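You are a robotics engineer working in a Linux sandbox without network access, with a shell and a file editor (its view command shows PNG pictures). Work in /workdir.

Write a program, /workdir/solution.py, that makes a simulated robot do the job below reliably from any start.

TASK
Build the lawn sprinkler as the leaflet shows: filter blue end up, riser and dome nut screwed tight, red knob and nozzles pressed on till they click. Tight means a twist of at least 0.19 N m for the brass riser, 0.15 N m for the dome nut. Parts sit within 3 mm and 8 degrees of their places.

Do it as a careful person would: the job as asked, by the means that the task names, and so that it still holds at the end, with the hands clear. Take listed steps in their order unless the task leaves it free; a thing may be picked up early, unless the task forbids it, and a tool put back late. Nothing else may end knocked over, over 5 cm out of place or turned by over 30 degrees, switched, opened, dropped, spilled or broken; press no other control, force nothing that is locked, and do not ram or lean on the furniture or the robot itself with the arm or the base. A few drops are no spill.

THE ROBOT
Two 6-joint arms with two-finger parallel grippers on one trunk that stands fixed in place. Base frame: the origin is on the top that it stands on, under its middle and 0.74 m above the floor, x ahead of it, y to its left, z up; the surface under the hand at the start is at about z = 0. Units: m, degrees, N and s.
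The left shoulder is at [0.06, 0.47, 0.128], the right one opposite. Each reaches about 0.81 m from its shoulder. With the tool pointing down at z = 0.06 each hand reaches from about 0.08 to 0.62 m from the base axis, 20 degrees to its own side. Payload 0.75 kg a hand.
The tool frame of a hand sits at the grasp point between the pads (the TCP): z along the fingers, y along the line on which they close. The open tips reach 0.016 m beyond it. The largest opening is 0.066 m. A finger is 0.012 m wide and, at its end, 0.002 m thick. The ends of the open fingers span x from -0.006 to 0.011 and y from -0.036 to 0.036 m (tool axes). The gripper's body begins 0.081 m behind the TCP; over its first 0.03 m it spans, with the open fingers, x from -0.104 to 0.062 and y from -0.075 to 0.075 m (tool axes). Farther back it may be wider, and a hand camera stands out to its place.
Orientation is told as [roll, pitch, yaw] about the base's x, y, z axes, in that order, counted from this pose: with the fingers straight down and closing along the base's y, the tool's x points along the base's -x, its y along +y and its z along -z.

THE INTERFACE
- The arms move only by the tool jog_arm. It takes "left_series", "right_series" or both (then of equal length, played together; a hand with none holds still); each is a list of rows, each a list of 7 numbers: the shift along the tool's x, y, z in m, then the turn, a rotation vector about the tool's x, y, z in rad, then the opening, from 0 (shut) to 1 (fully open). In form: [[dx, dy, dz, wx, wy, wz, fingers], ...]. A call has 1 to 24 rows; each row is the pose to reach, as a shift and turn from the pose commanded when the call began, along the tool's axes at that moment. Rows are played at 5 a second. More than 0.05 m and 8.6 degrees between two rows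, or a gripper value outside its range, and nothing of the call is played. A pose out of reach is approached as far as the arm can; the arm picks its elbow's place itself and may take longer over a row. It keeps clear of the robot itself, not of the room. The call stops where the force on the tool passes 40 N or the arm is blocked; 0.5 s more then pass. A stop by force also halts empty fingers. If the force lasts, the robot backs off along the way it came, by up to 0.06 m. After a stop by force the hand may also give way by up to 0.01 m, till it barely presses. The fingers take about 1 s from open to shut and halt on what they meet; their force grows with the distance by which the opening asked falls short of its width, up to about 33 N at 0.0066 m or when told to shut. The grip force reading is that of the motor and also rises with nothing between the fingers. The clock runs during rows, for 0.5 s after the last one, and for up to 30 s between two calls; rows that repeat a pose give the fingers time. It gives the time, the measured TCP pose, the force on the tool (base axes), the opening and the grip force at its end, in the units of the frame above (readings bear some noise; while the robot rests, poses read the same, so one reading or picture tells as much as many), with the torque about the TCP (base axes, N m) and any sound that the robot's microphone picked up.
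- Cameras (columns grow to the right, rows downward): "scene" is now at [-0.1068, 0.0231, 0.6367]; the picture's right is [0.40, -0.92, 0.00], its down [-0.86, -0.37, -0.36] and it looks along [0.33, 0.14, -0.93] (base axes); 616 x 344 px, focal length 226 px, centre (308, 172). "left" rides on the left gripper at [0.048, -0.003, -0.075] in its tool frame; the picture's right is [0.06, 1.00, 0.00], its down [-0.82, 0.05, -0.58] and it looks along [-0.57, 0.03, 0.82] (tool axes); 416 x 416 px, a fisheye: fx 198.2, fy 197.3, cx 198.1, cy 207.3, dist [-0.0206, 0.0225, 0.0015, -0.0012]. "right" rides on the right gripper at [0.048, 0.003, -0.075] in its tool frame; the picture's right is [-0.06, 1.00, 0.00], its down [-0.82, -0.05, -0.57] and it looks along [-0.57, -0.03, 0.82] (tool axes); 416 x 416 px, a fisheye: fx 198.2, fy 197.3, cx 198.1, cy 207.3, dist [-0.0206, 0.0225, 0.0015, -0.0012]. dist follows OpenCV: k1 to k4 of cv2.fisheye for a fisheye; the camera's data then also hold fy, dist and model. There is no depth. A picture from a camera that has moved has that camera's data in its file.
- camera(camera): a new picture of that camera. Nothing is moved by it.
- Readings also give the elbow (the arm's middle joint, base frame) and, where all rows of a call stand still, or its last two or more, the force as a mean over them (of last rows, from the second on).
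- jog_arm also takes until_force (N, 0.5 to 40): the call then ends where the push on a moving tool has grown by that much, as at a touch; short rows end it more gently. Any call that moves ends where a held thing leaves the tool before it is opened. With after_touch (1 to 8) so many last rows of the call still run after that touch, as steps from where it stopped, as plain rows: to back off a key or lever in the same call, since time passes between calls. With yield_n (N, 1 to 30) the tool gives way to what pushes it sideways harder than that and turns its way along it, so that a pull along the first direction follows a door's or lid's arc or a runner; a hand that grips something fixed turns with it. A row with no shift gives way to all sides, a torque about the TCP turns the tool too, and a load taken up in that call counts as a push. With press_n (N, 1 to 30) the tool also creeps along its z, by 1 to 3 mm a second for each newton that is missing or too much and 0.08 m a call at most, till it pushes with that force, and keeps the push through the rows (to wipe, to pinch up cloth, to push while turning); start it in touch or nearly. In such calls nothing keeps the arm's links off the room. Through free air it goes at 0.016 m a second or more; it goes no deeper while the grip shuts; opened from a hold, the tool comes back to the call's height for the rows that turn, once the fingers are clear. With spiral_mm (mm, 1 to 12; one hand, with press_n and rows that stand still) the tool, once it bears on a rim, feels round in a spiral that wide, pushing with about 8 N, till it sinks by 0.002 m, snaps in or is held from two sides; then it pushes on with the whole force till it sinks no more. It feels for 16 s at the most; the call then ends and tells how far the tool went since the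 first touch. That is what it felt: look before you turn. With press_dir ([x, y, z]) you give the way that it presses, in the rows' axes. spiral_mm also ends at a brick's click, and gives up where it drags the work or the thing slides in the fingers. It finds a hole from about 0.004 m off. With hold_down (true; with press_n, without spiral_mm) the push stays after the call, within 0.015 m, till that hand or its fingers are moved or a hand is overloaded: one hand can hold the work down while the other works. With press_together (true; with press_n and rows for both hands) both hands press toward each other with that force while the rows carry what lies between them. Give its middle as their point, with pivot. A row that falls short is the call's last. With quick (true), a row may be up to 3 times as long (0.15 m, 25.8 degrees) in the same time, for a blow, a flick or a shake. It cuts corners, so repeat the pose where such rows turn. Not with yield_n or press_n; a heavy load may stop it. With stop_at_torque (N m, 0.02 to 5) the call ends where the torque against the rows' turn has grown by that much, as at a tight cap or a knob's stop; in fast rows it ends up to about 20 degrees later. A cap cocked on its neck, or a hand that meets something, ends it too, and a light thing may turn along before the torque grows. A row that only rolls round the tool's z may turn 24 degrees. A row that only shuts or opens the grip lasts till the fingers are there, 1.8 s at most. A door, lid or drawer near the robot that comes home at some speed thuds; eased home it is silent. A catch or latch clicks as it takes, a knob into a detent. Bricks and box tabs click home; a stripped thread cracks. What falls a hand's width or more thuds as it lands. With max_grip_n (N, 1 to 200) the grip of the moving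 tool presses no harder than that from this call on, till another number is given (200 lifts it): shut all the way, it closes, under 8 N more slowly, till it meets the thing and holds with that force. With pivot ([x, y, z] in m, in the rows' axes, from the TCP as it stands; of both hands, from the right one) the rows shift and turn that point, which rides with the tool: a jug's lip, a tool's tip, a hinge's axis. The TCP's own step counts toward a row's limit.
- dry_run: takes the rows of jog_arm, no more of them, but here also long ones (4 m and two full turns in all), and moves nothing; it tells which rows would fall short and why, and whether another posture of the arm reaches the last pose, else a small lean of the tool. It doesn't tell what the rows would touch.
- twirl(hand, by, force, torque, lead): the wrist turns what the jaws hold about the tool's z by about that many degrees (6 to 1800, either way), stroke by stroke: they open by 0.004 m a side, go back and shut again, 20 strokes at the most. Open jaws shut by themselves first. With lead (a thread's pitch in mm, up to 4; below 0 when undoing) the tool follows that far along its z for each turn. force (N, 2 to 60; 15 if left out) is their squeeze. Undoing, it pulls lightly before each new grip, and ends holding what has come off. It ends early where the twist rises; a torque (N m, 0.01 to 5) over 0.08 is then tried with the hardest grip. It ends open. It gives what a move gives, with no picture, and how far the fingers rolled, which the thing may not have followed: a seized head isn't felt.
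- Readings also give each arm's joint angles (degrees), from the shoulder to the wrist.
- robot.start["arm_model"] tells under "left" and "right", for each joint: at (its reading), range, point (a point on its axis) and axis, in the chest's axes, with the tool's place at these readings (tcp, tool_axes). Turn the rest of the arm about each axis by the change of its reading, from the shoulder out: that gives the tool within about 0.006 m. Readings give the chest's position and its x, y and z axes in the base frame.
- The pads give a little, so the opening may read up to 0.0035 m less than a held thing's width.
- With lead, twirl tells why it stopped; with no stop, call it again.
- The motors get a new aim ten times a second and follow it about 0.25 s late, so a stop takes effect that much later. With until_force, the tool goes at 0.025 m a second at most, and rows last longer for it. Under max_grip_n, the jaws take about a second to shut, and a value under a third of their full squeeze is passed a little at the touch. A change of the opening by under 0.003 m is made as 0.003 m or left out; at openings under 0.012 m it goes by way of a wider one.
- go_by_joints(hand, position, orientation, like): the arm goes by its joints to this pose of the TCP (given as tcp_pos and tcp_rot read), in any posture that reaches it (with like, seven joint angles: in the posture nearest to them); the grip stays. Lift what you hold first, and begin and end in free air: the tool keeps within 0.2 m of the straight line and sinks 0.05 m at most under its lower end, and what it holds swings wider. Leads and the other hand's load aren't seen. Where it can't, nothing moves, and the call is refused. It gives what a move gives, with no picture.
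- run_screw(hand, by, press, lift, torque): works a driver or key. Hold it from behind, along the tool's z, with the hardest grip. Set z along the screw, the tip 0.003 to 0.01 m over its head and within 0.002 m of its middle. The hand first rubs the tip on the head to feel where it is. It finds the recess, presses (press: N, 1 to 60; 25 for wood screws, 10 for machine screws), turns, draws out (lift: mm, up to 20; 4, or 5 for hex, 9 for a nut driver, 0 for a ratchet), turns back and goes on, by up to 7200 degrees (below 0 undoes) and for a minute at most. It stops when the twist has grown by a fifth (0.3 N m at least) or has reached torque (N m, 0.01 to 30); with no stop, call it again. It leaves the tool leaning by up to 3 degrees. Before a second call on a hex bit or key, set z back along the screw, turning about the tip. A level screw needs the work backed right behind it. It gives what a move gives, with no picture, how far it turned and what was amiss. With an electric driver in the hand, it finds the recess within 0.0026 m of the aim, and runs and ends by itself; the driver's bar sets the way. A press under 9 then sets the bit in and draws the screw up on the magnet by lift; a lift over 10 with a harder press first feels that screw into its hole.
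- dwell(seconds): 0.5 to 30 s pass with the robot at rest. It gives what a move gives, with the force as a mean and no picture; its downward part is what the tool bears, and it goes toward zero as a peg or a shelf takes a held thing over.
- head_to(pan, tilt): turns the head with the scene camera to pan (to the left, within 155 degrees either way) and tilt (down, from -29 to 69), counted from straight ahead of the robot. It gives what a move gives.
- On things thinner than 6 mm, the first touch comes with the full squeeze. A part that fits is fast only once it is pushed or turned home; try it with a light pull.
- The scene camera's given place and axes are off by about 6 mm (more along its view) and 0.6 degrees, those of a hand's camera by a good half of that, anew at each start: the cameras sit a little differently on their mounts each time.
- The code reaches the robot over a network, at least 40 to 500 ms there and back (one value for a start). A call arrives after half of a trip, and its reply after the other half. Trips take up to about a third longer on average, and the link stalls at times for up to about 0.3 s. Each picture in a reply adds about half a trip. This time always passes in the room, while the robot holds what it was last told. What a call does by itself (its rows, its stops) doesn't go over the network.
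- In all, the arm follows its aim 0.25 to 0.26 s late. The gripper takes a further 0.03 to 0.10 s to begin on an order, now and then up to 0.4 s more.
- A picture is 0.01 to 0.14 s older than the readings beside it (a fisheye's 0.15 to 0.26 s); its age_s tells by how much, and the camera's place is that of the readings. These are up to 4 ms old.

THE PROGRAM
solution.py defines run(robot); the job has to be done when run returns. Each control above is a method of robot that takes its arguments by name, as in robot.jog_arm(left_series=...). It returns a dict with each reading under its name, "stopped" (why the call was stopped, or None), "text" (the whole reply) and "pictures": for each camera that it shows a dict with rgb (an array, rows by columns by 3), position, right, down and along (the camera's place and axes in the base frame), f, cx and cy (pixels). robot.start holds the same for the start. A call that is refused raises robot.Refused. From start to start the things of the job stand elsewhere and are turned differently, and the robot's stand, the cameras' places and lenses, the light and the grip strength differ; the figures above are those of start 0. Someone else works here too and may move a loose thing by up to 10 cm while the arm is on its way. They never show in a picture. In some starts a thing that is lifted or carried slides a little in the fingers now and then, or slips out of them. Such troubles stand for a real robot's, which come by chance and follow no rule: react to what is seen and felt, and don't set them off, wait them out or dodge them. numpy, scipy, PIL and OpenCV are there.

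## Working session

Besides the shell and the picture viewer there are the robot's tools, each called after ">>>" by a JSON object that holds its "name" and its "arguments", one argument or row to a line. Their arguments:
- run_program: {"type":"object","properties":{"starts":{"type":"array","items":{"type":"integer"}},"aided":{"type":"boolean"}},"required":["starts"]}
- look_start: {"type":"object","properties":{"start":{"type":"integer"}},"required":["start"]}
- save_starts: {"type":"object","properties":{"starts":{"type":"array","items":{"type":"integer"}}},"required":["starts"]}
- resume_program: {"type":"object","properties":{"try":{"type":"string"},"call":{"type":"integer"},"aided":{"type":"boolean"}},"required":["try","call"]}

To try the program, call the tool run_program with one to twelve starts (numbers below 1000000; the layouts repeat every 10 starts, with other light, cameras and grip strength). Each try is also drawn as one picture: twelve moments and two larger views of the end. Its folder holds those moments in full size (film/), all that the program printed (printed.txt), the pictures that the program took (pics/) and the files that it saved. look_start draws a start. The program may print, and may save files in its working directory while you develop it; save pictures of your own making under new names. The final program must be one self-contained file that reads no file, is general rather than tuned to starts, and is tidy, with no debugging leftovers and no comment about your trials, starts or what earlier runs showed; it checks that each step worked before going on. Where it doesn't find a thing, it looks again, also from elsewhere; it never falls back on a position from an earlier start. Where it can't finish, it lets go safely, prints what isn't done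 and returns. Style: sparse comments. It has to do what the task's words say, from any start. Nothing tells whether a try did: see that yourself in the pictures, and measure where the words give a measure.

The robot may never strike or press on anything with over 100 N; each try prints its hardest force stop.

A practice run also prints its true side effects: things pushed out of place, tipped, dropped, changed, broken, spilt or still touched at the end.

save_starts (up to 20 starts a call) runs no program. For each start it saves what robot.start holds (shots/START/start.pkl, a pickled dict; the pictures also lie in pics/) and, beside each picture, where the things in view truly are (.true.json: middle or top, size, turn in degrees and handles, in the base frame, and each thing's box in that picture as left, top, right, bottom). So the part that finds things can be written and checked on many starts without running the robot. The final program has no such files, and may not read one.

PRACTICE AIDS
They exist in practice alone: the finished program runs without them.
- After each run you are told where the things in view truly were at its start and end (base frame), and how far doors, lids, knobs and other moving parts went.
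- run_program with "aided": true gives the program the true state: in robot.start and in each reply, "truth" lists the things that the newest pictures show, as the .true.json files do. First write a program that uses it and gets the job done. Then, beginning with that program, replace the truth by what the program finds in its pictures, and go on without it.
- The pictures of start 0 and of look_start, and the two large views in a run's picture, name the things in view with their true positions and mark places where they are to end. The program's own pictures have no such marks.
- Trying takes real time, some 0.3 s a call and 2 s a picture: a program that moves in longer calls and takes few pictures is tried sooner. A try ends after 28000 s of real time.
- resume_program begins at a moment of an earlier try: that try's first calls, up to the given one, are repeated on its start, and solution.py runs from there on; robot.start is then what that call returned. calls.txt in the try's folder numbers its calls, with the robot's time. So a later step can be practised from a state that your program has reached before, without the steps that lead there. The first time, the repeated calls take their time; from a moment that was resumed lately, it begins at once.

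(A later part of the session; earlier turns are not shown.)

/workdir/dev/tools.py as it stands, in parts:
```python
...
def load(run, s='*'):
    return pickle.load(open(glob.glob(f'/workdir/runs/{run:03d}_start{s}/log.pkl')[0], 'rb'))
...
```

```bash
cd /workdir/dev; cat scout.py hands.py
```

```text
# ---------------------------------------------------------------- knowing where things are

TABLE_MIDDLE = np.array([0.25, 0, 0])


class Lost(Exception):
    """A thing that the job needs is nowhere to be seen."""


class Scout:
    def __init__(self, link, room):
        self.link, self.room, self.leaflet_score = link, room, 0.25

    def panorama(self, pans=(80, -80, 0)):
        views = []
        for pan in pans:
            self.link.call('head_to', pan=pan, tilt=66)
            views.append(self.link.picture('scene'))
        return views

    def overview(self, arm):
        """Pictures of the table from high up."""
        views = []
        for waist, wrist, roll in ((-20, 95, 0), (25, 80, 0), (70, 80, 0), (70, 100, 100)):
            self.room.go(arm, np.array([waist, -5, 75, 0, wrist, roll], float))
            views.append(arm.look())
        return views

    def peer(self, point, before=None):
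        """A close, slanting picture of a point, from another side than the picture `before`."""
        for lean, far in ((0.7, 0.21), (1.2, 0.33)):
            for arm in sorted(self.room.arms, key=lambda a: np.linalg.norm(a.chain.shoulder - point)):
                self.room.hand_over(arm)
                Q = self.room.viewpoints(arm, point, (0.17, far), lean, 0.07)
                if len(Q):
                    eyes = (arm.chain.fk(Q) @ arm.mount)[:, :3, 3]
                    sight, slant = point + np.linspace(0.3, 1, 8)[:, None, None] * (eyes - point), unit(eyes - point)
                    merit = (20 * np.minimum(self.room.distance(sight).min(0), 0.02)
                             - 2 * np.abs(slant[:, 2] - 0.85) - np.abs(Q - arm.q).max(1) / 600)
                    if before:
                        merit += np.minimum(np.linalg.norm(slant - unit(before.pose[:3, 3] - point), axis=1), 0.7)
                    arm.opening = 1.0
                    self.room.go(arm, Q[merit.argmax()])
                    return arm.look()
        raise Trouble('no view of the place')

    def singling_out(self, things, view):
        """The picture with the other things marked: they may hide these or look like them."""
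        view = copy(view)
        view.free, view.clutter = view.free.copy(), list(view.clutter)
        for other in self.room.things:
            if other not in things:
                view.clutter.append((other.kind.solids, inv(view.pose) @ other.pose))
                if other.kind is FOOT or other.kind.colours[0] == things[0].kind.colours[0]:
                    view.hide(other.kind.solids, other.pose)
        return view

    def spot(self, thing, views, centre, radius):
        """The pose in which close pictures show a thing near a point, or None."""
        kind, views, best, chosen = thing.kind, [self.singling_out([thing], view) for view in views], 0, None
        for score, pose in scan(views, kind, centre, radius, count=2)[:4]:
            found = fit(views, kind.solids, pose, (5, 5, 0.5, 0.01, 0.01, 15), pivot=kind.middle)
            self.link.robot.note(tag='spot', kind=kind.name, score=score, quality=found.quality, count=found.count, pose=found.pose)
            if score > kind.faint and found.quality > 0.5 and found.count > 12 and score * found.quality > best:
                best, chosen = score * found.quality, found.pose
        return chosen

    def refresh(self, thing, view):
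        """Measures a thing that should be where it was. Tells whether it is."""
        kind, view = thing.kind, self.singling_out([thing], view)
        for reaches in ((4, 3, 2, 2), (12, 8, 5, 3, 2, 2)):
            found = fit([view], kind.solids, thing.pose, (6, 6, 0.5, 0.01, 0.01, 12), pivot=kind.middle, reaches=reaches)
            shown = showing(view, kind.solids, found.pose, kind.colours[0])
            self.link.robot.note(tag='refresh', kind=kind.name, shown=shown, quality=found.quality, count=found.count, pose=found.pose, was=thing.pose)
            if found.quality > 0.7 - 0.025 * len(reaches) and shown > 0.5:
                thing.pose = found.pose
                return True
        return False

    def leads(self, thing, views):
        views = [self.singling_out([thing], view) for view in views]
        found = [f for view in views for f in scan([view], thing.kind, TABLE_MIDDLE, 0.68, self.reachable)]
        return [apply(pose, thing.kind.middle) for _, pose in sorted(found, key=lambda f: -f[0])]

    def reachable(self, points):
        reach = np.min([np.linalg.norm((points - arm.chain.shoulder)[:, :2], axis=1) for arm in self.room.arms], 0)
        return (reach > 0.11) & (reach < 0.74) & (points[:, 0] > -0.2)

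    def search(self, thing, leads, tries):
        """Looks closely at one lead after another."""
        seen = []
        for point in leads:
            if len(seen) < tries and all(np.linalg.norm(point - p) > 0.06 for p in seen):
                seen.append(point)
                with suppress(Trouble):
                    view = self.peer(point)
                    pose = self.spot(thing, [view], point, 0.04)
                    pose = self.spot(thing, [view], point, 0.14) if pose is None else pose
                    if pose is not None:
                        point = apply(pose, thing.kind.middle)
                        second = self.peer(point, view)
                        pose = self.spot(thing, [view, second], point, 0.04)
                        if pose is not None:
                            thing.pose = pose
                            return True
        return False

    def locate(self, thing, near=None):
        """Finds a thing: where it was last, then wherever wider pictures suggest, then all over the table."""
        if near is not None and self.search(thing, [near], 1):
            return
        for arm in self.room.arms:
            self.room.park(arm)
        views = self.panorama()
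        if self.search(thing, self.leads(thing, views), 3):
            return
        for arm in self.room.arms:
            views = self.overview(arm)
            self.room.park(arm)
            if self.search(thing, self.leads(thing, views), 3):
                return
        grid = np.array([(x, y, 0.01) for x in np.arange(0, 0.7, 0.16) for y in np.arange(-0.48, 0.5, 0.16)])
        grid = grid[self.reachable(grid)]
        if not self.search(thing, sorted(grid, key=lambda p: np.linalg.norm(p - (TABLE_MIDDLE if near is None else near))), 30):
            raise Lost(f'the {thing.kind.name} was not found')

    def note_leaflet(self, views, foot):
        for view in views:
            view = copy(view)
            view.free = view.free.copy()
            view.hide(FOOT.solids, foot.pose)
            score, pose = find_leaflet(view)
            if score > self.leaflet_score:
                self.leaflet_score, self.room.leaflet = score, pose

    def survey(self):
        """Finds the foot and the leaflet, calibrates both arms and finds all the parts."""
        room = self.room
        for arm in room.arms:
            arm.sync()
        views = [View(self.link.robot.start['pictures']['scene'])] + self.panorama((60, -60))
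        foot = Thing(FOOT, self.rough_foot(views))
        room.things.append(foot)
        self.note_leaflet(views, foot)
        for arm in room.arms:
            room.go(arm, np.array([arm.q[0], -10, 68, 0, 105, arm.q[5]]))
            room.park(arm)
        views = self.panorama()
        foot.pose = self.rough_foot(views)
        self.note_leaflet(views, foot)
        feet = []
        for arm in room.arms:
            self.note_leaflet(self.overview(arm), foot)
            room.park(arm)
        for arm in room.arms:
            gauge = Gauge(arm, foot)
            feet.append(gauge.run(room))
            print(arm.hand, gauge.x[:6], round(gauge.misfit, 2), foot.pose[:2, 3] / MM, round(bearing(foot.pose[:3, 0]), 1))
            room.park(arm)
        foot.pose = reconcile(room.arms, feet)
        self.leaflet_score = min(self.leaflet_score, 0.3)
        for arm in room.arms:
            views += self.overview(arm)
            room.park(arm)
        self.note_leaflet(views[-8:], foot)
        for kind in (ROTOR, RISER, KNOB, NUT, NOZZLE, NOZZLE, NOZZLE, FILTER, BOARD):
            thing = Thing(kind, None)
            if not self.search(thing, self.leads(thing, views), 4):
                self.locate(thing)
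            room.things.append(thing)
        room.things += [Thing(BUSH, room.things[-1].pose @ frame(post * MM)) for post in POSTS]

    def rough_foot(self, views):
        found = [f for view in views for f in scan([view], FOOT, TABLE_MIDDLE, 0.5, count=2)]
        if not found:
            raise Lost('the foot was not found')
        return max(found, key=lambda f: f[0])[1]


# ---------------------------------------------------------------- picking up and setting down

BACK, LIFT, SPARE = frame(-0.045 * Z), 0.035 * Z, 0.015
HEADINGS = np.arange(0, 360, 30.0)
STOPOVER = 2.5  # what setting a thing down on the way costs, in the units of `strain`
Grip = namedtuple('Grip', 'cost arm hold pitch azimuth')


def strain(arm, *poses):
    """How awkward it is for an arm to go through tool poses; infinite where it can't."""
    Q = arm.chain.ik(np.stack(poses))
    free, lean = leeway(Q).min(0), np.degrees(np.arccos(np.clip(-poses[0][..., 2, 2], -1, 1)))
    cost = 5 / (np.maximum(free, 0) + 2) + (lean / 45) ** 2 + (Q[0, ..., 3] / 100) ** 2
    return np.where((free > 2.5) & (lean < 68) & (np.abs(Q - Q[0]).max((0, -1)) < 35), cost, np.inf)


def visit(T):
    return T, T @ BACK, shifted(T, LIFT)


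def carrying(arm, pose, axes):
    """The tool pose, turned nearly like `axes`, that puts the held thing's axis and lower end where `pose` has them."""
    R = align(axes @ arm.grasp[:3, 2], pose[:3, 2]) @ axes
    return frame(pose[:3, 3] - R @ arm.grasp[:3, 3], R)


class Handler:
    def __init__(self, link, room, scout):
        self.link, self.room, self.scout, self.doubt = link, room, scout, 0.0
        known = [t.middle[:2] for t in room.things] + [arm.chain.shoulder[:2] for arm in room.arms]
        self.table = ConvexHull(known).equations

    def price(self, arm, thing, hold, poses):
        """Strain and crowding for each of many ways, given as the tool poses that they go through."""
        cost = strain(arm, *poses)
        ok = np.isfinite(cost)
        if ok.any():
            room = np.min([self.room.clearance(arm, arm.chain.ik(T[ok]), hold.width + SPARE, thing)
                           for T in poses[:2]], 0)
            cost[ok] += np.where(room > 0.003, 0.004 / np.clip(room, 0.003, 0.015), np.inf)
        return cost + self.doubt * self.room.random.uniform(size=cost.shape)

    def grips(self, thing, pose, hold, route=visit, weight=1):
        """The best grip on a thing at `pose` for each arm and pitch."""
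        pitch, azimuth = np.meshgrid(hold.pitches, hold.azimuths, indexing='ij')
        found = {}
        for arm in self.room.arms:
            costs = self.price(arm, thing, hold, route(pose @ hold.tool(pitch, azimuth)))
            for p, row in zip(hold.pitches, costs):
                if np.isfinite(row.min()):
                    found[arm, p] = Grip(weight * row.min(), arm, hold, p, hold.azimuths[row.argmin()])
        return found

    def free_spots(self, thing):
        line = np.arange(-0.6, 0.7, 0.035)
        spots = np.stack(np.meshgrid(line, line, [0.0]), -1).reshape(-1, 3)
        spots = spots[(spots[:, :2] @ self.table[:, :2].T + self.table[:, 2]).max(1) < -0.02]
        return spots[self.room.distance(spots, [thing]) > 0.025]

    def crowding(self, thing, poses):
        """What it costs to leave a thing in each of many poses."""
        bulk = thing.kind.bulk
        P = (poses[..., None, :3, :3] @ bulk[:, :3, None])[..., 0] + poses[..., None, :3, 3]
        room = (self.room.distance(P * [1, 1, 0], [thing]) - bulk[:, 3]).min(-1)
        return np.where(room > 0.012, 0.02 / np.clip(room, 0.012, 0.04) - 0.5, np.inf)

    def stopovers(self, thing, fittings):
        """Poses on the table; for each arm and pitch, the whole cost of getting the thing fitted by way of each."""
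        kind = thing.kind
        places = frame(self.free_spots(thing)[:, None], about('z', HEADINGS))
        rests = [np.eye(4)] + [pose for pose, _ in kind.rests if abs(pose[2, 2]) < 0.5 and not thing.upright]
        poses = np.stack([places @ rest for rest in rests])
        stop = self.crowding(thing, poses) + STOPOVER

        def taking(costs):
            return np.concatenate([np.repeat(costs[:1].min(-1, keepdims=True), len(HEADINGS), -1), costs[1:]])

        onward = np.full(poses.shape[:3], np.inf)
        for grip in sorted(fittings.values(), key=lambda grip: grip.cost)[:5]:
            T = places @ kind.final.tool(grip.pitch, kind.final.azimuths[0])
            onward[:1] = np.minimum(onward[:1], taking(self.price(grip.arm, thing, kind.final, visit(T[None]))) + grip.cost)
        costs = {(hold, arm, pitch): self.price(arm, thing, hold, visit(poses @ hold.level(pitch)))
                 for hold in kind.holds for arm in self.room.arms for pitch in hold.pitches}
        for _ in range(2):
            for cost in costs.values():
                onward = np.minimum(onward, taking(cost) + (cost + stop + onward).min(initial=np.inf))
        return poses.reshape(-1, 4, 4), {key: (cost + stop + onward).ravel() for key, cost in costs.items()}

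    def choose(self, thing, fittings):
        """The next grip on a thing; with a pose and tool axes if it is to be set down first."""
        picks = self.grips(thing, thing.pose, thing.kind.final) if thing.upright else {}
        ways = [(picks[k].cost + fittings[k].cost, picks[k], None, None) for k in picks.keys() & fittings.keys()]
        if min([way[0] for way in ways] + [np.inf]) > min(grip.cost for grip in fittings.values()) + STOPOVER + 1.5:
            poses, costs = self.stopovers(thing, fittings)
            for grip in [grip for hold in thing.kind.holds for grip in self.grips(thing, thing.pose, hold).values()]:
                cost = grip.cost + costs[grip.hold, grip.arm, grip.pitch] + np.linalg.norm(poses[:, :3, 3] - thing.middle, axis=1)
                if np.isfinite(cost).any():
                    pose = poses[cost.argmin()]
                    ways.append((cost.min(), grip, pose, (pose @ grip.hold.level(grip.pitch))[:3, :3]))
        if not ways:
            raise Trouble(f'no grip on the {thing.kind.name} was found')
        return min(ways, key=lambda way: way[0])[1:]

    def fetch(self, thing, fittings):
        """Gets a thing into a hand in one of the grips in which it can be fitted, and returns that grip."""
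        for _ in range(5):
            grip, pose, axes = self.choose(thing, fittings)
            self.pick(thing, grip)
            if pose is None:
                return fittings[grip.arm, grip.pitch]
            self.set_down(grip, pose, axes)
        raise Trouble(f'the {thing.kind.name} was not brought within reach')

    def take(self, thing, grip):
        """Shuts a hand on a thing."""
        arm, hold, tool = grip.arm, grip.hold, grip.hold.tool(grip.pitch, grip.azimuth)
        print('take', thing.kind.name, arm.hand, grip.pitch, round(grip.cost, 1), end='; ')
        self.room.hand_over(arm)
        arm.opening = (hold.width + SPARE) / JAW
        self.room.go(arm, arm.chain.ik(thing.pose @ tool @ BACK))
        planned = thing.pose @ tool
        if not self.scout.refresh(thing, arm.look()):
            raise Trouble(f'the {thing.kind.name} is not where it was')
        T = thing.pose @ tool
        if np.linalg.norm(difference(T, planned) / np.repeat([0.006, 0.15], 3)) > 1:
            if self.price(arm, thing, hold, visit(T[None]))[0] == np.inf:
                raise Trouble(f'the {thing.kind.name} has moved')
            arm.glide(T @ BACK)
        arm.glide(T @ frame(-0.018 * Z))
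        self.link.robot.note(tag='pregrasp', kind=thing.kind.name, pose=thing.pose)
        if not self.scout.refresh(thing, arm.look()):
            arm.glide(T @ BACK)
            raise Trouble(f'the {thing.kind.name} is not where it was')
        T = thing.pose @ tool
        arm.glide(T @ frame(-0.005 * Z))
        if arm.close_in(T, hold.pinch, T[:3, 2]) > 2.5 * MM:
            arm.glide(T @ BACK)
            raise Trouble(f'the fingers met something beside the {thing.kind.name}')
        arm.grasp = shifted(inv(tool), (apply(inv(arm.pose) @ T, hold.pinch) - hold.pinch) * [1, 0, 1])
        arm.grip(0, max_grip_n=thing.kind.squeeze)
        arm.load, arm.held = thing, grip
        self.check_grip(arm)

    def check_grip(self, arm):
        if not -7 * MM < arm.gap - arm.held.hold.width < 3 * MM:
            raise Trouble(f'the {arm.load.kind.name} is not in the fingers')

    def pick(self, thing, grip):
        self.take(thing, grip)
        grip.arm.glide(shifted(grip.arm.pose, LIFT), 0.008)
        self.check_grip(grip.arm)

    def measure_load(self, arm, view):
        """Finds how the held thing sits in the fingers."""
        self.check_grip(arm)
        thing, tool = arm.load, arm.pose
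        view, pivot = self.scout.singling_out([thing], view), arm.held.hold.height * Z
        found = fit([view], thing.kind.solids, tool @ arm.grasp, (4, 0.4, 4, 0.7, 10, 3), tool[:3, :3], pivot, (9, 6, 3, 2, 2))
        near = fit([view], thing.kind.solids, tool @ arm.grasp, (1, 0.4, 0.8, 0.7, 1.5, 3), tool[:3, :3], pivot, (4, 3, 2, 2))
        self.link.robot.note(tag='inhand', kind=thing.kind.name, was=arm.grasp, wide=inv(tool) @ found.pose, near=inv(tool) @ near.pose,
                             quality=(found.quality, near.quality), count=found.count, tool=tool)
        slip = difference(found.pose @ frame(pivot), near.pose @ frame(pivot)) / np.repeat([0.002, 0.08], 3)
        if np.linalg.norm(slip) < 1 or near.quality > found.quality:
            found = near
        if found.quality < 0.3:
            raise Trouble(f'the {thing.kind.name} is not seen in the fingers')
        arm.grasp = inv(tool) @ found.pose

    def let_go(self, arm):
        arm.load.pose = arm.pose @ arm.grasp
        arm.load = None
        arm.grip(arm.held.hold.width + SPARE - 0.003)

    def set_down(self, grip, pose, axes):
        arm, thing = grip.arm, grip.arm.load
        print('set', (pose[:2, 3] * 100).round(), 'up' * bool(pose[2, 2] > 0.9), end='; ')
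        self.room.go(arm, arm.chain.ik(shifted(carrying(arm, pose, axes), LIFT)))
        self.measure_load(arm, arm.look())
        T = carrying(arm, pose, axes)
        arm.glide(shifted(T, 0.007 * Z))
        arm.close_in(shifted(T, -2 * MM * Z), arm.held.hold.pinch, patience=3.5 * MM)
        self.let_go(arm)
        thing.pose = frame(pose[:3, 3] + (thing.pose[:3, 3] - pose[:3, 3]) * [1, 1, 0],
                           align(thing.pose[:3, 2], pose[:3, 2]) @ thing.pose[:3, :3] if thing.upright else pose[:3, :3])
        arm.glide(arm.pose @ BACK, 0.008)
```

```bash
cd /workdir/dev; cat job.py; cat log0.py e11.py e10.py
```

```text
# ---------------------------------------------------------------- the job

# Heights are in mm in the frame of a part's base: of its `seat`, of the `mouth` that it has to find, of where it has
# surely `entered`, and of where it is clear `over` all. What lies within `span` of the mouth shows where that is.
# `effort` is the push or the twist that fits the part.
Step = namedtuple('Step', 'kind base seat mouth entered over span finish effort')
STEPS = [Step(KNOB, FOOT, STEM + 36 * Z, 44, 47, 54, 12, 'press', 30),
         Step(FILTER, FOOT, 22 * Z, 45.5, 38, 55, 14, 'lay', 0),
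         Step(RISER, FOOT, 34 * Z, 45.5, 42.5, 66, 18, 'screw', 0.38),
         Step(BUSH, RISER, 60 * Z, 113, 98, 122, 25, 'lay', 0),
         Step(ROTOR, RISER, 68 * Z, 113, 98, 122, 25, 'lay', 0),
         Step(BUSH, ROTOR, 28 * Z, 45, 33, 54, 30, 'lay', 0),
         Step(NUT, RISER, 104 * Z, 113, 111, 122, 12, 'screw', 0.32)] + [
    Step(NOZZLE, ROTOR, barb + 23.8 * Z, 31.6, 34.5, 41, 16, 'press', 27) for barb in BARBS]
FOOT_RIM = np.array([85 * heading(a) for a in range(0, 360, 15)] + [(x, y, 0) for x in (100, 127) for y in (-12, 12)]) * MM
LEAD = 1.5 * MM
FEELING = [2 * MM * X, 0 * X] + [MM * heading(a) for a in (0, 180, 90, 270)]


class Job:
    def __init__(self, link, room, scout):
        self.link, self.room, self.scout = link, room, scout
        self.hands, self.foot = Handler(link, room, scout), room.things[0]

    def base(self, step):
        return next(t for t in self.room.things if t.kind is step.base)

    def seat(self, step):
        return frame(apply(self.base(step).pose, step.seat * MM))

    def approach(self, step, T):
        """Tool poses: at the seat, over it, and a little aside, where the camera sees past the held part."""
        over = shifted(T, (step.over - step.seat[2]) * MM * Z)
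        return T, over, shifted(over, 0.002 * Z - unit(T[..., :3, 0] * [1, 1, 0]) * (step.kind.final.width / 2 + 0.011))

    def better_place(self):
        """A place close by where the screwed parts are easier to reach, if the foot needs one."""
        shifts = np.array([r * heading(a) for r in (0, 0.015, 0.03, 0.042) for a in range(0, 360, 20) if r or not a])
        rim = self.foot.pose[:3, 3] + shifts[:, None] + apply(frame(R=self.foot.pose[:3, :3]), FOOT_RIM)
        cost = np.where(self.room.distance(rim, [self.foot]).min(1) > 0.008, 12 * np.linalg.norm(shifts, axis=1), np.inf)
        cost[0] = -0.3
        for step, height in ((STEPS[2], 34), (STEPS[6], 138)):
            hold = step.kind.final
            T = frame(self.foot.pose[:3, 3] + shifts[:, None] + height * MM * Z) @ hold.tool(0.0, HEADINGS)
            cost += np.min([self.hands.price(arm, self.foot, hold, self.approach(step, T)).min(1)
                            for arm in self.room.arms], 0)
        return shifted(self.foot.pose, shifts[cost.argmin()]) if cost.argmin() else None

    def assembly(self, view):
        """The picture, and the solids of the foot and of what it carries, in the foot's frame."""
        things, solids = [t for t in self.room.things if t is self.foot or t.base], []
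        for thing in things:
            for solid in map(copy, thing.kind.solids):
                solid.T = inv(self.foot.pose) @ thing.pose @ solid.T
                solids.append(solid)
        return self.scout.singling_out(things, view), solids

    def sight_rotor(self, view):
        """Notes how far the rotor has spun."""
        rotor = self.base(STEPS[-1])
        things = [rotor] + [t for t in self.room.things if t.base is rotor and t.kind is NOZZLE]
        view = self.scout.singling_out(things, view)

        def merit(T):
            return sum(showing(view, t.kind.solids[t is rotor:], T @ t.pose, t.kind.colours[0]) for t in things)

        spins = [rotor.pose @ frame(R=turn(Z, a)) @ inv(rotor.pose) for a in sorted(range(-180, 180, 4), key=abs)]
        merits = np.array([merit(T) for T in spins])
        pose = spins[np.argmax(merits > merits.max() - 0.1)] @ rotor.pose
        found = fit([view], ROTOR.solids, pose, (1, 1, 0.7, 0.3, 0.3, 5))
        self.link.robot.note(tag='foot', kind='rotor', quality=found.quality, count=found.count, pose=found.pose, was=rotor.pose)
        self.room.move(rotor, frame(rotor.pose[:3, 3], turn(Z, bearing(found.pose[:3, 0]))))

    def sight_seat(self, step, view):
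        """Brings the sprinkler's pose up to date, and returns that of a seat as a close picture shows it."""
        found = fit([self.scout.singling_out([self.foot], view)], FOOT.solids, self.foot.pose, (6, 6, 0.7, 0.3, 0.3, 10), reaches=(12, 8, 5, 3, 2))
        self.link.robot.note(tag='foot', quality=found.quality, count=found.count, pose=found.pose, was=self.foot.pose)
        if found.quality < 0.5:
            raise Trouble('the foot is not where it was')
        self.room.move(self.foot, place_of([*found.pose[:2, 3], bearing(found.pose[:3, 0])]))
        if self.base(STEPS[-1]).base:
            self.sight_rotor(view)
        view, solids = self.assembly(view)
        mouth = apply(inv(self.foot.pose) @ self.base(step).pose, np.r_[step.seat[:2], step.mouth] * MM)
        pose = fit([view], solids, self.foot.pose, (2, 2, 0.7, 0.5, 0.5, 2), reaches=(3, 2, 2)).pose
        found = fit([view], solids, pose, (1.5, 1.5, 0.5, 0.1, 0.1, 0.1), pivot=mouth, reaches=(4, 3, 2, 2), span=step.span * MM)
        self.link.robot.note(tag='mark', quality=found.quality, count=found.count, pose=found.pose @ frame(mouth), was=self.foot.pose @ frame(mouth), kind=step.kind.name, whole=pose @ frame(mouth))
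        pose = found.pose if found.quality > 0.5 and found.count > 12 else pose
        return frame(apply(pose, mouth) - (step.mouth - step.seat[2]) * MM * Z)

    def present(self, step, thing):
        """Holds a part beside its seat. Returns the arm and the tool's axes for fitting it."""
        fittings = self.hands.grips(thing, self.seat(step), step.kind.final, partial(self.approach, step), 4)
        if not fittings:
            raise Trouble(f'no hand can fit the {step.kind.name}')
        grip = self.hands.fetch(thing, fittings)
        arm, axes = grip.arm, grip_axes(grip.azimuth, grip.pitch)
        self.room.go(arm, arm.chain.ik(self.approach(step, carrying(arm, self.seat(step), axes))[2]), 0.015)
        return arm, axes

    def enter(self, step, arm, axes):
        """Sights the seat and lowers the part onto it; where it is caught on the rim, again and a little aside."""
        for offset in FEELING:
            view = arm.look()
            self.hands.measure_load(arm, view)
            arm.load.pose, tip = arm.pose @ arm.grasp, arm.grasp[:3, 3]
            T = shifted(carrying(arm, self.sight_seat(step, view), axes), offset)
            _, over, aside = self.approach(step, T)
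            arm.glide(over, 0.008)
            arm.centre(apply(T, tip), tip)
            left = arm.close_in(T, tip)
            if left > (step.entered - step.seat[2]) * MM:
                print('caught', round(left / MM, 1), ((apply(arm.pose, tip) - apply(T, tip)) / MM).round(1)[:2], end='; ')
                arm.feel(8)
                left = (apply(arm.pose, tip) - apply(T, tip))[2]
            print('left', round(left / MM, 1), ((apply(arm.pose, tip) - apply(T, tip)) / MM).round(1)[:2], end='; ')
            if left < (step.entered - step.seat[2]) * MM:
                return T
            arm.glide(shifted(over, 3 * MM * Z), 0.008)
            arm.glide(aside, 0.008)
        raise Trouble(f'the {step.kind.name} does not go on')

    def lay(self, step, arm, T):
        arm.push(0)

    def press(self, step, arm, T):
        clicks, tip = self.link.clicks, arm.grasp[:3, 3]
        for force in np.linspace(6, step.effort, 5):
            arm.push(force)
            print(force, ((apply(arm.pose, tip) - apply(T, tip)) / MM).round(1), self.link.reading[arm.hand + '_wrist_force'], end=' ')
            if self.link.clicks > clicks:
                print('click', end=' ')
                break
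        arm.push(0)

    def sweep(self, arm):
        """How far the hand is free to roll back and on."""
        rolls = np.arange(-330, 331, 5.0)
        Q = arm.q + rolls[:, None] * arm.chain.sense * np.eye(6)[5]
        barred = rolls[(np.abs(Q[:, 5]) > 158) | (self.room.clearance(arm, Q, arm.gap + SPARE, arm.load) < 0.002)]
        return min(0, barred[barred < 0].max(initial=-330) + 5), max(0, barred[barred > 0].min(initial=330) - 5)

    def screw(self, step, arm, T):
        hold, seat = step.kind.final, apply(T, arm.grasp[:3, 3])
        end = apply(arm.pose, arm.grasp[:3, 3])
        for _ in range(30):
            arm.push(8)
            start = arm.read[5]
            try:
                arm.roll(self.sweep(arm)[1], 8, stop_at_torque=0.12)
            except Halt:
                show(arm, step.kind.name.split()[-1], 'foot')
                if self.tighten(step, arm):
                    return
            self.hands.check_grip(arm)
            end[2] = max(seat[2], end[2] - LEAD * abs(arm.read[5] - start) / 360)
            arm.push(0)
            arm.grip(hold.width + SPARE)
            arm.roll(-60 * (-self.sweep(arm)[0] // 60), 16, 2)
            arm.centre(end + hold.height * Z, hold.pinch, (1, 1, 1))
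            arm.grip(0)
            arm.grasp = inv(hold.tool(0.0, hold.azimuths[0]))
            self.hands.check_grip(arm)
        raise Trouble(f'the {step.kind.name} does not get tight')

    def tighten(self, step, arm):
        """Turns on by a few degrees at a time, holding the foot down. Tells whether the twist was reached."""
        arm.push(15)
        for _ in range(25):
            if self.sweep(arm)[1] < 5:
                break
            arm.roll(np.clip(12 * (step.effort - arm.torque), 1, 4), 4, 3)
            print(f'{arm.read[5]:.0f}:{arm.torque:.2f}', end=' ')
            if arm.torque > step.effort:
                arm.push(0)
                return True
        return False

    def confirm(self, step, thing, view):
        """Looks whether a part sits in its place."""
        pose = frame(self.sight_seat(step, view)[:3, 3], turn(Z, bearing(thing.pose[:3, 0])))
        view = self.scout.singling_out([thing], view)
        found = fit([view], step.kind.solids, pose, (0.7, 0.7, 5, 1, 1, 10), reaches=(8, 5, 3, 2, 2))
        self.link.robot.note(tag='mark', quality=found.quality, count=found.count, pose=found.pose, was=pose, kind='confirm ' + step.kind.name,
                             shown=showing(view, step.kind.solids, found.pose, step.kind.colours[0]))
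        thing.pose, thing.base = frame(self.seat(step)[:3, 3], turn(Z, bearing(found.pose[:3, 0]))), self.base(step)

    def fit_part(self, step, thing):
        arm, axes = self.present(step, thing)
        T = self.enter(step, arm, axes)
        snapshot(self.link.robot, self.room, 'entered', hand=arm.hand, grasp=arm.grasp, T=T)
        getattr(self, step.finish)(step, arm, T)
        self.hands.let_go(arm)
        arm.glide(arm.pose @ BACK, 0.008)
        self.confirm(step, thing, arm.look())
        show(arm, step.kind.name.split()[-1], 'foot')
import pickle, time
class Log:
    def __init__(s, robot):
        s._r = robot; s.start = robot.start; s.Refused = robot.Refused; s.log = [('start', {}, robot.start)]; s.calls = 0
    def __getattr__(s, n):
        f = getattr(s._r, n)
        def g(**kw):
            s.calls += 1
            r = f(**kw); s.log.append((n, kw, r)); return r
        return g
    def note(s, **kw): s.log.append(('note', kw, {}))
    def save(s): pickle.dump(s.log, open('log.pkl', 'wb'))
def snapshot(robot, room, name, **more):
    robot.note(tag='state', name=name, call=robot.calls, leaflet=room.leaflet, more=more,
               arms=[dict(shoulder=a.chain.shoulder, offset=a.offset, mount=a.mount, aim=a.aim, slack=a.slack, opening=a.opening) for a in room.arms],
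               things=[dict(vars(t), kind=t.kind.name, base=None if t.base is None else room.things.index(t.base)) for t in room.things])
def run(robot):
    np.set_printoptions(precision=2, suppress=True, linewidth=180)
    robot = Log(robot)
    try: main(robot)
    finally: robot.save()
def unplain(v):
    if isinstance(v, tuple): return np.array(v[1])
    if isinstance(v, dict): return {k: unplain(x) for k, x in v.items()}
    if isinstance(v, list): return [unplain(x) for x in v]
    return v
def restore(robot):
    st = unplain(STATE); link = Link(robot); arms = []
    robot.calls = st['call']
    kinds = {k.name: k for k in (FOOT, KNOB, FILTER, RISER, BUSH, ROTOR, NUT, NOZZLE, BOARD)}
    for hand, d in zip(('left', 'right'), st['arms']):
        link.reading = dict(robot.start, pictures={hand: dict(rgb=np.full((8, 8, 3), 99), position=[0, 0, 0], right=X, down=Y, along=Z, f=1, cx=1, cy=1)})
        a = Arm(link, hand); a.chain = Chain(d['shoulder'], a.stated.sense)
        for k in ('offset', 'mount', 'aim', 'slack', 'opening'): setattr(a, k, d[k])
        arms.append(a)
    room = Room(arms); room.leaflet = st['leaflet']
    for d in st['things']:
        t = Thing(kinds[d['kind']], d['pose']); vars(t).update({k: v for k, v in d.items() if k != 'kind'}); room.things.append(t)
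    for t in room.things: t.base = None if t.base is None else room.things[t.base]
    return link, room, Scout(link, room), st['more']
def truth(robot, name):
    T = next(r['truth'] for n, kw, r in robot.log[::-1] if r.get('truth'))
    return [(t['centre'], t['yaw'], t['tilt']) for t in (T if isinstance(T, list) else T['things']) if name in t['name']]
def show(arm, *names):
    r = arm.link.reading
    if not r.get('truth'): return
    T = r['truth'] if isinstance(r['truth'], list) else r['truth']['things']
    print(*[(*(np.array(t['centre']) * 1000).round().astype(int).tolist(), int(t['yaw']), t['tilt']) for n in names for t in T if n in t['name'] and (t['centre'][2] > 0.02)], f'q{arm.read[5]:.0f} z{arm.pose[2, 3] / MM:.1f} F{r[arm.hand + "_wrist_force"][2]} M{arm.torque:.2f}',
          *[l for l in r['text'].split('\n') if not l.startswith(('left', 'right', 'chest', 'head', 'time'))])
def main(robot):
    link, room, scout, more = restore(robot)
    job = Job(link, room, scout)
    for k, step in enumerate(STEPS):
        thing = next((t for t in room.things if t.kind is step.kind and t.base is None), None)
        if k < FIRST:
            if k < 2 and thing: thing.pose, thing.base = job.seat(step), job.foot
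            continue
        if k > LAST: break
        for _ in range(2):
            try: job.fit_part(step, thing); break
            except Trouble as e:
                print(e)
                if any(a.load for a in room.arms): return
                scout.locate(thing, thing.middle)
        snapshot(robot, room, f'step{k}')
def main(robot):
    link = Link(robot)
    room = Room([Arm(link, h) for h in ('left', 'right')])
    scout = Scout(link, room)
    scout.survey()
    snapshot(robot, room, 'surveyed')
    print(room.leaflet is not None and room.leaflet[:2, 3], scout.leaflet_score, [(t.kind.name[:3], *(t.middle[:2] / MM).round().astype(int).tolist(), t.upright) for t in room.things])
```

```bash
cd /workdir/dev; cat ov.py pv.py notes.py tr.py resume.py; sed -n 1,103p tools.py | grep -n "^def " ; ls ..; ls ../tries 2>/dev/null | tail -3; python3 - <<'E'
import json
d=json.load(open('/workdir/shots/0/pics/000_scene.true.json'))
T=d if isinstance(d,list) else d['things']
for t in T: print({k:v for k,v in t.items() if k!='box'})
E
```

```text
"""ov.py run start i1,i2.. : overlays the fit that follows each picture"""
from tools import *
import sys
L = load(int(sys.argv[1]), sys.argv[2]); arms = arms_of(L); ims = []
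for j in map(int, sys.argv[3].split(',')):
    kw = L[j][1]; i = max(k for k in range(j) if L[k][0] == 'camera'); v = view_at(L, arms, i)
    kind = KINDS[kw.get('kind', 'foot').replace('confirm ', '')]; pose = kw['pose'] if 'pose' in kw else kw['tool'] @ kw['near']
    half = int(sys.argv[4]) if len(sys.argv) > 4 else 70
    im = crop(v, apply(pose, kind.middle), half, max(1, 280 // half), [(kind.solids, inv(v.pose) @ pose)] + v.clutter, 3)[::-1, ::-1].copy()
    cv2.putText(im, str(j), (5, 20), 0, 0.7, (255, 0, 255), 2); ims.append(im)
grid(ims, 3)
from tools import *
import sys
L = load(int(sys.argv[1]), sys.argv[2]); idx = [i for i, (n, kw, r) in enumerate(L) if n == 'camera']
print(idx)
sel = [idx[int(k)] for k in sys.argv[3].split(',')]
ims = []
for i in sel:
    p = list(L[i][2]['pictures'].values())[0]['rgb']
    im = up(np.asarray(p)[110:330, 90:310], 2).copy() if len(sys.argv) < 5 else np.asarray(p).copy()
    cv2.putText(im, str(i), (5, 20), 0, 0.7, (255, 0, 255), 2); ims.append(im)
grid(ims, 4 if len(ims) > 6 else 3)
from tools import *
import sys
L = load(int(sys.argv[1]), sys.argv[2]); tags = sys.argv[3].split(','); lo, hi = (map(int, sys.argv[4:6]) if len(sys.argv) > 4 else (0, 99999))
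def d(A, B, pivot=np.zeros(3)):
    x = difference(A @ frame(pivot), B @ frame(pivot)); return ' '.join(f'{v:.1f}' for v in np.r_[x[:3] / MM, np.degrees(x[3:])])
creep = []
for i, (n, kw, r) in enumerate(L):
    if not lo <= i <= hi: continue
    if n == 'note' and kw['tag'] == 'creep':
        creep.append(','.join(f'{v:.1f}' for v in kw['miss'] / MM)); continue
    if n != 'note' and 'events' in tags and (r.get('stopped') or 'sound' in r.get('text', '')): print(i, n, r['stopped'], [l for l in r['text'].split('\n') if 'sound' in l])
    if n != 'note': continue
    if creep and 'creep' in tags: print(i, 'creep', ' | '.join(creep))
    creep = []
    t = kw['tag']
    if t not in tags: continue
    if t in ('refresh', 'foot', 'mark'): print(i, t, kw.get('kind', ''), f"q{kw['quality']:.2f} s{kw.get('shown', 0):.2f} n{kw['count']}", d(kw['pose'], kw['was']), *(['whole', d(kw['whole'], kw['was'])] if 'whole' in kw else []))
    elif t == 'inhand': p = KINDS[kw['kind']].final.height * Z; print(i, t, kw['kind'], np.round(kw['quality'], 2), kw['count'], 'wide', d(kw['wide'], kw['was'], p), 'near', d(kw['near'], kw['was'], p))
    elif t == 'spot': print(i, t, kw['kind'], f"{kw['score']:.2f} q{kw['quality']:.2f}", kw['pose'][:3, 3] / MM, kw['pose'][:3, 2])
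    else: print(i, {k: v for k, v in kw.items() if k not in ('things', 'arms', 'leaflet')})
from tools import *
import sys
L = load(int(sys.argv[1]), sys.argv[2]); hand = sys.argv[3]; names = sys.argv[4].split(','); lo, hi = map(int, sys.argv[5:7]); c = 0
for i, (n, kw, r) in enumerate(L):
    if n == 'note' or n == 'camera' or not (lo % len(L) <= i <= hi % len(L)): continue
    T = r.get('truth') or []; T = T if isinstance(T, list) else T['things']; rows = kw.get(hand + '_series', [])
    print(i, n[:3], len(rows), *[(*(np.array(t['centre']) * 1000).round().astype(int).tolist(), int(t['yaw']), t['tilt']) for n in names for t in T if n in t['name'] and (len(sys.argv) < 8 or t['centre'][2] > 0.02)], (np.array(r[hand + '_tcp_pos']) * 1000).round(1), r[hand + '_joint angles'][6], r[hand + '_wrist_force'], r[hand + '_moment'][2], r[hand + '_finger_gap'], r['stopped'] or '', *[l for l in r['text'].split('\n') if 'heard' in l])
"""usage: resume.py run start name  -> writes /workdir/dev/state.py and prints the call number"""
from tools import *
import sys, base64, zlib
L = load(int(sys.argv[1]), sys.argv[2]); st = dict(state(L, sys.argv[3] if len(sys.argv) > 3 else None))
def plain(v):
    if isinstance(v, np.ndarray): return ('np', v.tolist())
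    if isinstance(v, np.generic): return v.item()
    if isinstance(v, dict): return {k: plain(x) for k, x in v.items()}
    if isinstance(v, (list, tuple)): return [plain(x) for x in v]
    return v
open('/workdir/dev/state.py', 'w').write('STATE = ' + repr(plain(st)) + '\n')
print('resume', glob.glob(f'/workdir/runs/{int(sys.argv[1]):03d}_start{sys.argv[2]}')[0], 'call', st['call'], st['name'])
4:def load(run, s='*'):
6:def grid(ims, n, path='/tmp/a.png'):
13:def up(im, k): return cv2.resize(np.ascontiguousarray(im), None, fx=k, fy=k, interpolation=cv2.INTER_CUBIC)
15:def draw(view, items, k=4, box=None, idx=None, reach=None, flip=True, all_edges=False):
27:def devfit(views, make, x0, reaches=(12, 8, 5, 3, 2, 2), prior=None, scale=None, verbose=False):
66:def mt(x): return frame(np.array(x[:3]) * MM, Rot.from_rotvec(np.radians(x[3:6])).as_matrix())
71:def classes(v): return (v.colour @ PAL).clip(0, 255).astype(np.uint8)
72:def start(s): return pickle.load(open(f'/workdir/shots/{s}/start.pkl', 'rb'))
73:def plot(series, w=420, h=300, title=''):
84:def state(L, name=None):
86:def arms_of(L, st=None):
93:def view_at(L, arms, i):
100:def crop(view, point, half, k, items=None, reach=None):
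dev
pics
runs
shots
solution.py
start0
{'name': 'sprinkler foot', 'centre': [0.157, 0.073, 0.023], 'size': [0.212, 0.17, 0.046], 'yaw': -90.0, 'tilt': 0, 'foot_top_z': [0.0, 0.046]}
{'name': 'water filter', 'centre': [0.09, -0.241, 0.018], 'size': [0.013, 0.013, 0.036], 'yaw': -89.0, 'tilt': 0, 'foot_top_z': [0.0, 0.036]}
{'name': 'nylon bush', 'centre': [0.354, -0.164, 0.018], 'size': [0.024, 0.024, 0.008], 'yaw': 108.0, 'tilt': 0, 'foot_top_z': [0.014, 0.022]}
{'name': 'nylon bush', 'centre': [0.339, -0.117, 0.018], 'size': [0.024, 0.024, 0.008], 'yaw': 108.0, 'tilt': 0, 'foot_top_z': [0.014, 0.022]}
{'name': 'sprinkler rotor', 'centre': [0.313, 0.336, 0.016], 'size': [0.134, 0.118, 0.032], 'yaw': -76.0, 'tilt': 0, 'foot_top_z': [0.0, 0.032]}
{'name': 'brass riser', 'centre': [0.03, -0.11, 0.013], 'size': [0.032, 0.037, 0.113], 'yaw': -17.0, 'tilt': 96, 'foot_top_z': [-0.008, 0.035]}
{'name': 'spray nozzle', 'centre': [0.278, 0.195, 0.008], 'size': [0.016, 0.016, 0.021], 'yaw': -6.0, 'tilt': 90, 'foot_top_z': [0.0, 0.016]}
{'name': 'spray nozzle', 'centre': [0.196, 0.524, 0.008], 'size': [0.016, 0.016, 0.021], 'yaw': 153.0, 'tilt': 90, 'foot_top_z': [0.0, 0.016]}
{'name': 'spray nozzle', 'centre': [0.201, 0.211, 0.008], 'size': [0.016, 0.016, 0.021], 'yaw': 16.0, 'tilt': 90, 'foot_top_z': [0.0, 0.016]}
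{'name': 'dome nut', 'centre': [0.346, 0.085, 0.012], 'size': [0.028, 0.028, 0.023], 'yaw': -105.0, 'tilt': 0, 'foot_top_z': [0.0, 0.023]}
{'name': 'flow knob', 'centre': [0.216, -0.259, 0.008], 'size': [0.03, 0.03, 0.016], 'yaw': -132.0, 'tilt': 0, 'foot_top_z': [0.0, 0.016]}
{'name': 'parts board', 'centre': [0.338, -0.115, 0.01], 'size': [0.15, 0.044, 0.02], 'yaw': 108.0, 'tilt': 0, 'foot_top_z': [0.0, 0.02]}
```

```bash
cd /workdir/dev; export PYTHONPATH=$PYTHONPATH:.; sed -n 1,103p tools.py | cut -c1-220; python3 notes.py 29 11 refresh,inhand,spot | tail -32 | cut -c1-150
```

```text
import numpy as np, cv2, pickle, glob, json
from scipy.spatial.transform import Rotation as Rot
from scipy.optimize import least_squares
def load(run, s='*'):
    return pickle.load(open(glob.glob(f'/workdir/runs/{run:03d}_start{s}/log.pkl')[0], 'rb'))
def grid(ims, n, path='/tmp/a.png'):
    ims = list(ims)
    h = max(i.shape[0] for i in ims); w = max(i.shape[1] for i in ims)
    ims = [cv2.copyMakeBorder(i, 0, h - i.shape[0], 0, w - i.shape[1], cv2.BORDER_CONSTANT) for i in ims]
    while len(ims) % n: ims.append(ims[0] * 0)
    g = np.vstack([np.hstack(ims[i:i + n]) for i in range(0, len(ims), n)])
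    cv2.imwrite(path, g[:, :, ::-1])
def up(im, k): return cv2.resize(np.ascontiguousarray(im), None, fx=k, fy=k, interpolation=cv2.INTER_CUBIC)
from core import *
def draw(view, items, k=4, box=None, idx=None, reach=None, flip=True, all_edges=False):
    im = up(view.rgb.astype(np.uint8), k)
    for i in (range(len(items)) if idx is None else idx):
        if not any(s.traced for s in items[i][0]): continue
        P, px, nrm, col = outline(view, items, i)
        for q in px: cv2.circle(im, tuple(np.round(((q + 0.5) * k - 0.5) * 16).astype(int)), 14, (255, 0, 255), -1, cv2.LINE_AA, 4)
        if reach and len(px):
            off, w = find_edges(view, px, nrm, col, reach)
            for q, ww in zip(px + off[:, None] * nrm, w):
                if ww > 0.15: cv2.circle(im, tuple(np.round(((q + 0.5) * k - 0.5) * 16).astype(int)), 10, (0, 255, 255), -1, cv2.LINE_AA, 4)
    if box: im = im[box[1] * k:box[3] * k, box[0] * k:box[2] * k]
    return im[::-1, ::-1] if flip else im
def devfit(views, make, x0, reaches=(12, 8, 5, 3, 2, 2), prior=None, scale=None, verbose=False):
    """make(x) -> for each view a list of items. Geometry may depend on x: residual = distance of edge points to new outline."""
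    from scipy.spatial import cKDTree
    x = np.array(x0, float)
    for reach in reaches:
        obs = []
        for v, items in zip(views, make(x)):
            for i in range(len(items)):
                if not any(s.traced for s in items[i][0]): continue
                P, px, nrm, col = outline(v, items, i)
                if len(px) == 0: continue
                off, w = find_edges(v, px, nrm, col, reach)
                ok = w > 0.15
                obs.append((views.index(v), i, px[ok], nrm[ok], off[ok], w[ok], P[ok], items[i]))
        def raw(v, item):
            solids, T = item; P = []; D = []
            for s in solids:
                if s.traced:
                    A = T @ s.T; p, d = s.contour(inv(A)[:3, 3], 2.0 * np.linalg.norm(apply(A, s.centre)) / v.f[0]); P.append(apply(A, p)); D.append(d @ A[:3, :3].T)
            return np.vstack(P), np.vstack(D)
        def res(y):
            M = make(y); out = []
            for vi, i, px, nrm, off, w, P0, _ in obs:
                P, D = raw(views[vi], M[vi][i])
                j = cKDTree(P).query(P0)[1]
                Q = P[j] + D[j] * ((P0 - P[j]) * D[j]).sum(1, keepdims=True)
                out.append(((views[vi].project(Q) - px) * nrm).sum(1) - off)
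            return np.concatenate(out)
        r0 = res(x); W = np.concatenate([o[5] for o in obs])
        J = np.column_stack([np.clip((res(x + np.eye(len(x))[k] * 0.02) - r0) / 0.02, -8, 8) for k in range(len(x))])
        dx = np.zeros(len(x)); pw = np.full(len(x), 1e-3) if prior is None else 1 / np.array(prior, float) ** 2
        for it in range(8):
            r = r0 + J @ dx; c = max(0.35, reach / (2 + 2 * it))
            w = W / (1 + (r / c) ** 2)
            H = J.T @ (J * w[:, None]) / 0.5 + np.diag(pw)
            dx = -np.linalg.solve(H, J.T @ (w * r0) / 0.5 + pw * (x - x0))
        x = x + dx
        if verbose: print(reach, len(r), np.median(np.abs(r)).round(3))
    return x, np.sqrt(np.diag(np.linalg.inv(H))), np.median(np.abs(r))
def mt(x): return frame(np.array(x[:3]) * MM, Rot.from_rotvec(np.radians(x[3:6])).as_matrix())
np.set_printoptions(precision=2, suppress=True, linewidth=180)
for _f in ('kin','parts','sight','arm','room','gauge','scout','hands','job'): exec(open(f'/workdir/dev/{_f}.py').read())
CH = {'left': Chain([0.06, 0.47, 0.128], -1), 'right': Chain([0.06, -0.47, 0.128], 1)}
PAL = np.array([[0,0,0],[0,255,0],[255,255,0],[255,0,0],[255,130,0],[0,80,255],[255,255,255],[150,60,160],[30,30,70],[0,0,0]], float)
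def classes(v): return (v.colour @ PAL).clip(0, 255).astype(np.uint8)
def start(s): return pickle.load(open(f'/workdir/shots/{s}/start.pkl', 'rb'))
def plot(series, w=420, h=300, title=''):
    im = np.full((h, w, 3), 255, np.uint8); allv = np.concatenate([np.asarray(s) for s in series]); lo, hi = allv.min() - 1e-3, allv.max() + 1e-3
    for s, c in zip(series, [(200, 0, 0), (0, 0, 220), (0, 150, 0), (150, 0, 150), (0, 0, 0), (200, 150, 0)]):
        P = np.column_stack([10 + np.arange(len(s)) * (w - 20) / (len(s) - 1), h - 10 - (np.asarray(s) - lo) / (hi - lo) * (h - 35)]).astype(np.int32)
        cv2.polylines(im, [P], False, c, 1, cv2.LINE_AA)
        for p in P: cv2.circle(im, tuple(map(int, p)), 2, c, -1)
    cv2.putText(im, f'{title} range {hi - lo:.2f}', (5, 15), 0, 0.5, (0, 0, 0)); return im
KINDS = {k.name: k for k in (FOOT, KNOB, FILTER, RISER, BUSH, ROTOR, NUT, NOZZLE, BOARD)}
class FakeLink:
    def __init__(s, L): s.reading = L[0][2]; s.robot = s; s.L = L
    def note(s, **k): pass
def state(L, name=None):
    return [kw for n, kw, r in L if n == 'note' and kw.get('tag') == 'state' and name in (None, kw['name'])][-1]
def arms_of(L, st=None):
    st = st or state(L); link = FakeLink(L); out = {}
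    for hand, d in zip(('left', 'right'), st['arms']):
        a = Arm.__new__(Arm); side = 1 if hand == 'left' else -1
        a.link, a.hand, a.stated = link, hand, CH[hand]; a.chain = Chain(d['shoulder'], -side); a.offset, a.mount, a.load, a.opening = d['offset'], d['mount'], None, 1.0
        out[hand] = a
    return out
def view_at(L, arms, i):
    """The hand view of log entry i (a camera call)."""
    a = arms[L[i][1]['camera']]
    a.link.reading = next(r for n, kw, r in L[i::-1] if n not in ('note', 'camera'))
    a.link.picture = lambda c: View(L[i][2]['pictures'][c])
    v = a.look(); v.tool = a.pose; v.gap = a.gap
    return v
def crop(view, point, half, k, items=None, reach=None):
    c = view.project(apply(inv(view.pose), point)).round().astype(int)
    c = np.clip(c, half, 416 - half)
    return draw(view, items or [], k, (c[0] - half, c[1] - half, c[0] + half, c[1] + half), idx=[0] if items else [], reach=reach)
276 inhand bush [0.7 0.7] 100 wide -0.7 -0.1 0.5 -0.2 -2.9 -0.6 near -0.6 -0.1 0.2 -0.2 -1.9 -0.8
309 refresh rotor q0.88 s0.96 n380 0.3 -0.1 0.4 0.0 -0.0 -0.0
313 refresh rotor q0.87 s0.97 n447 0.1 0.2 0.1 0.0 -0.0 0.0
326 inhand rotor [0.79 0.79] 452 wide -0.4 0.1 -0.1 -0.2 0.8 0.5 near -0.4 0.1 -0.1 -0.2 0.7 0.5
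370 refresh bush q0.00 s0.00 n0 0.0 0.0 0.0 0.0 0.0 0.0
371 refresh bush q0.00 s0.00 n0 0.0 0.0 0.0 0.0 0.0 0.0
374 spot bush 0.46 q0.96 [167.07 -79.06  11.97] [ 0.87  0.5  -0.  ]
375 spot bush 0.45 q0.00 [165.68 -90.01  12.  ] [0.38 0.93 0.  ]
376 spot bush 0.39 q1.00 [169.36 -81.05  14.04] [-0.  0.  1.]
377 spot bush 0.30 q1.00 [172.77 -72.01   0.03] [-0.  0.  1.]
380 spot bush 0.57 q0.94 [169.18 -81.63  14.77] [-0.  0.  1.]
381 spot bush 0.54 q0.60 [169.76 -80.5   12.37] [ 0.31  0.95 -0.  ]
382 spot bush 0.48 q0.46 [159.48 -80.6    0.05] [0. 0. 1.]
383 spot bush 0.41 q0.41 [169.   -75.68  11.98] [ 0.81 -0.59 -0.  ]
386 refresh bush q1.00 s0.96 n29 0.1 0.5 0.2 0.0 0.0 0.0
390 refresh bush q1.00 s0.71 n34 -0.3 0.1 0.5 -0.0 -0.0 0.0
402 inhand bush [0.7  0.58] 109 wide 0.1 0.0 -0.0 0.1 -4.9 0.7 near 0.4 -0.0 0.6 0.1 -1.2 0.4
422 refresh bush q0.54 s0.85 n83 -1.1 -1.0 0.1 -0.0 0.0 -0.0
423 refresh bush q0.54 s0.85 n83 -1.1 -1.0 0.1 -0.0 0.0 -0.0
428 spot bush 0.84 q0.57 [310.75  -0.27   0.12] [-0. -0.  1.]
429 spot bush 0.79 q0.56 [310.23  -7.61  13.54] [0. 0. 1.]
430 spot bush 0.59 q0.76 [310.08 -11.23  11.31] [ 0.  1. -0.]
431 spot bush 0.47 q0.78 [309.86 -11.22  11.33] [0.09 1.   0.  ]
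436 spot bush 0.71 q0.63 [310.29  -5.38   1.46] [-0.  0.  1.]
437 spot bush 0.49 q0.70 [310.38  -8.     7.01] [-0.05  1.   -0.  ]
438 spot bush 0.41 q0.32 [310.23  -7.72  13.7 ] [0. 0. 1.]
439 spot bush 0.31 q0.38 [308.57   0.87  14.6 ] [-0. -0.  1.]
445 refresh dome nut q0.78 s0.85 n69 0.5 0.3 -1.8 -0.0 -0.0 -0.0
449 refresh dome nut q0.68 s0.89 n85 0.3 -0.9 -1.1 -0.0 -0.0 -0.0
463 inhand dome nut [0.69 0.72] 90 wide -0.4 -0.2 -0.6 0.1 -15.0 0.7 near -1.9 -0.4 1.4 -0.6 -2.8 -1.4
482 refresh dome nut q0.68 s0.85 n67 0.3 3.1 -1.8 -0.0 0.0 -0.0
486 refresh dome nut q0.79 s0.87 n85 -0.6 -0.3 -1.6 -0.0 0.0 -0.0
```

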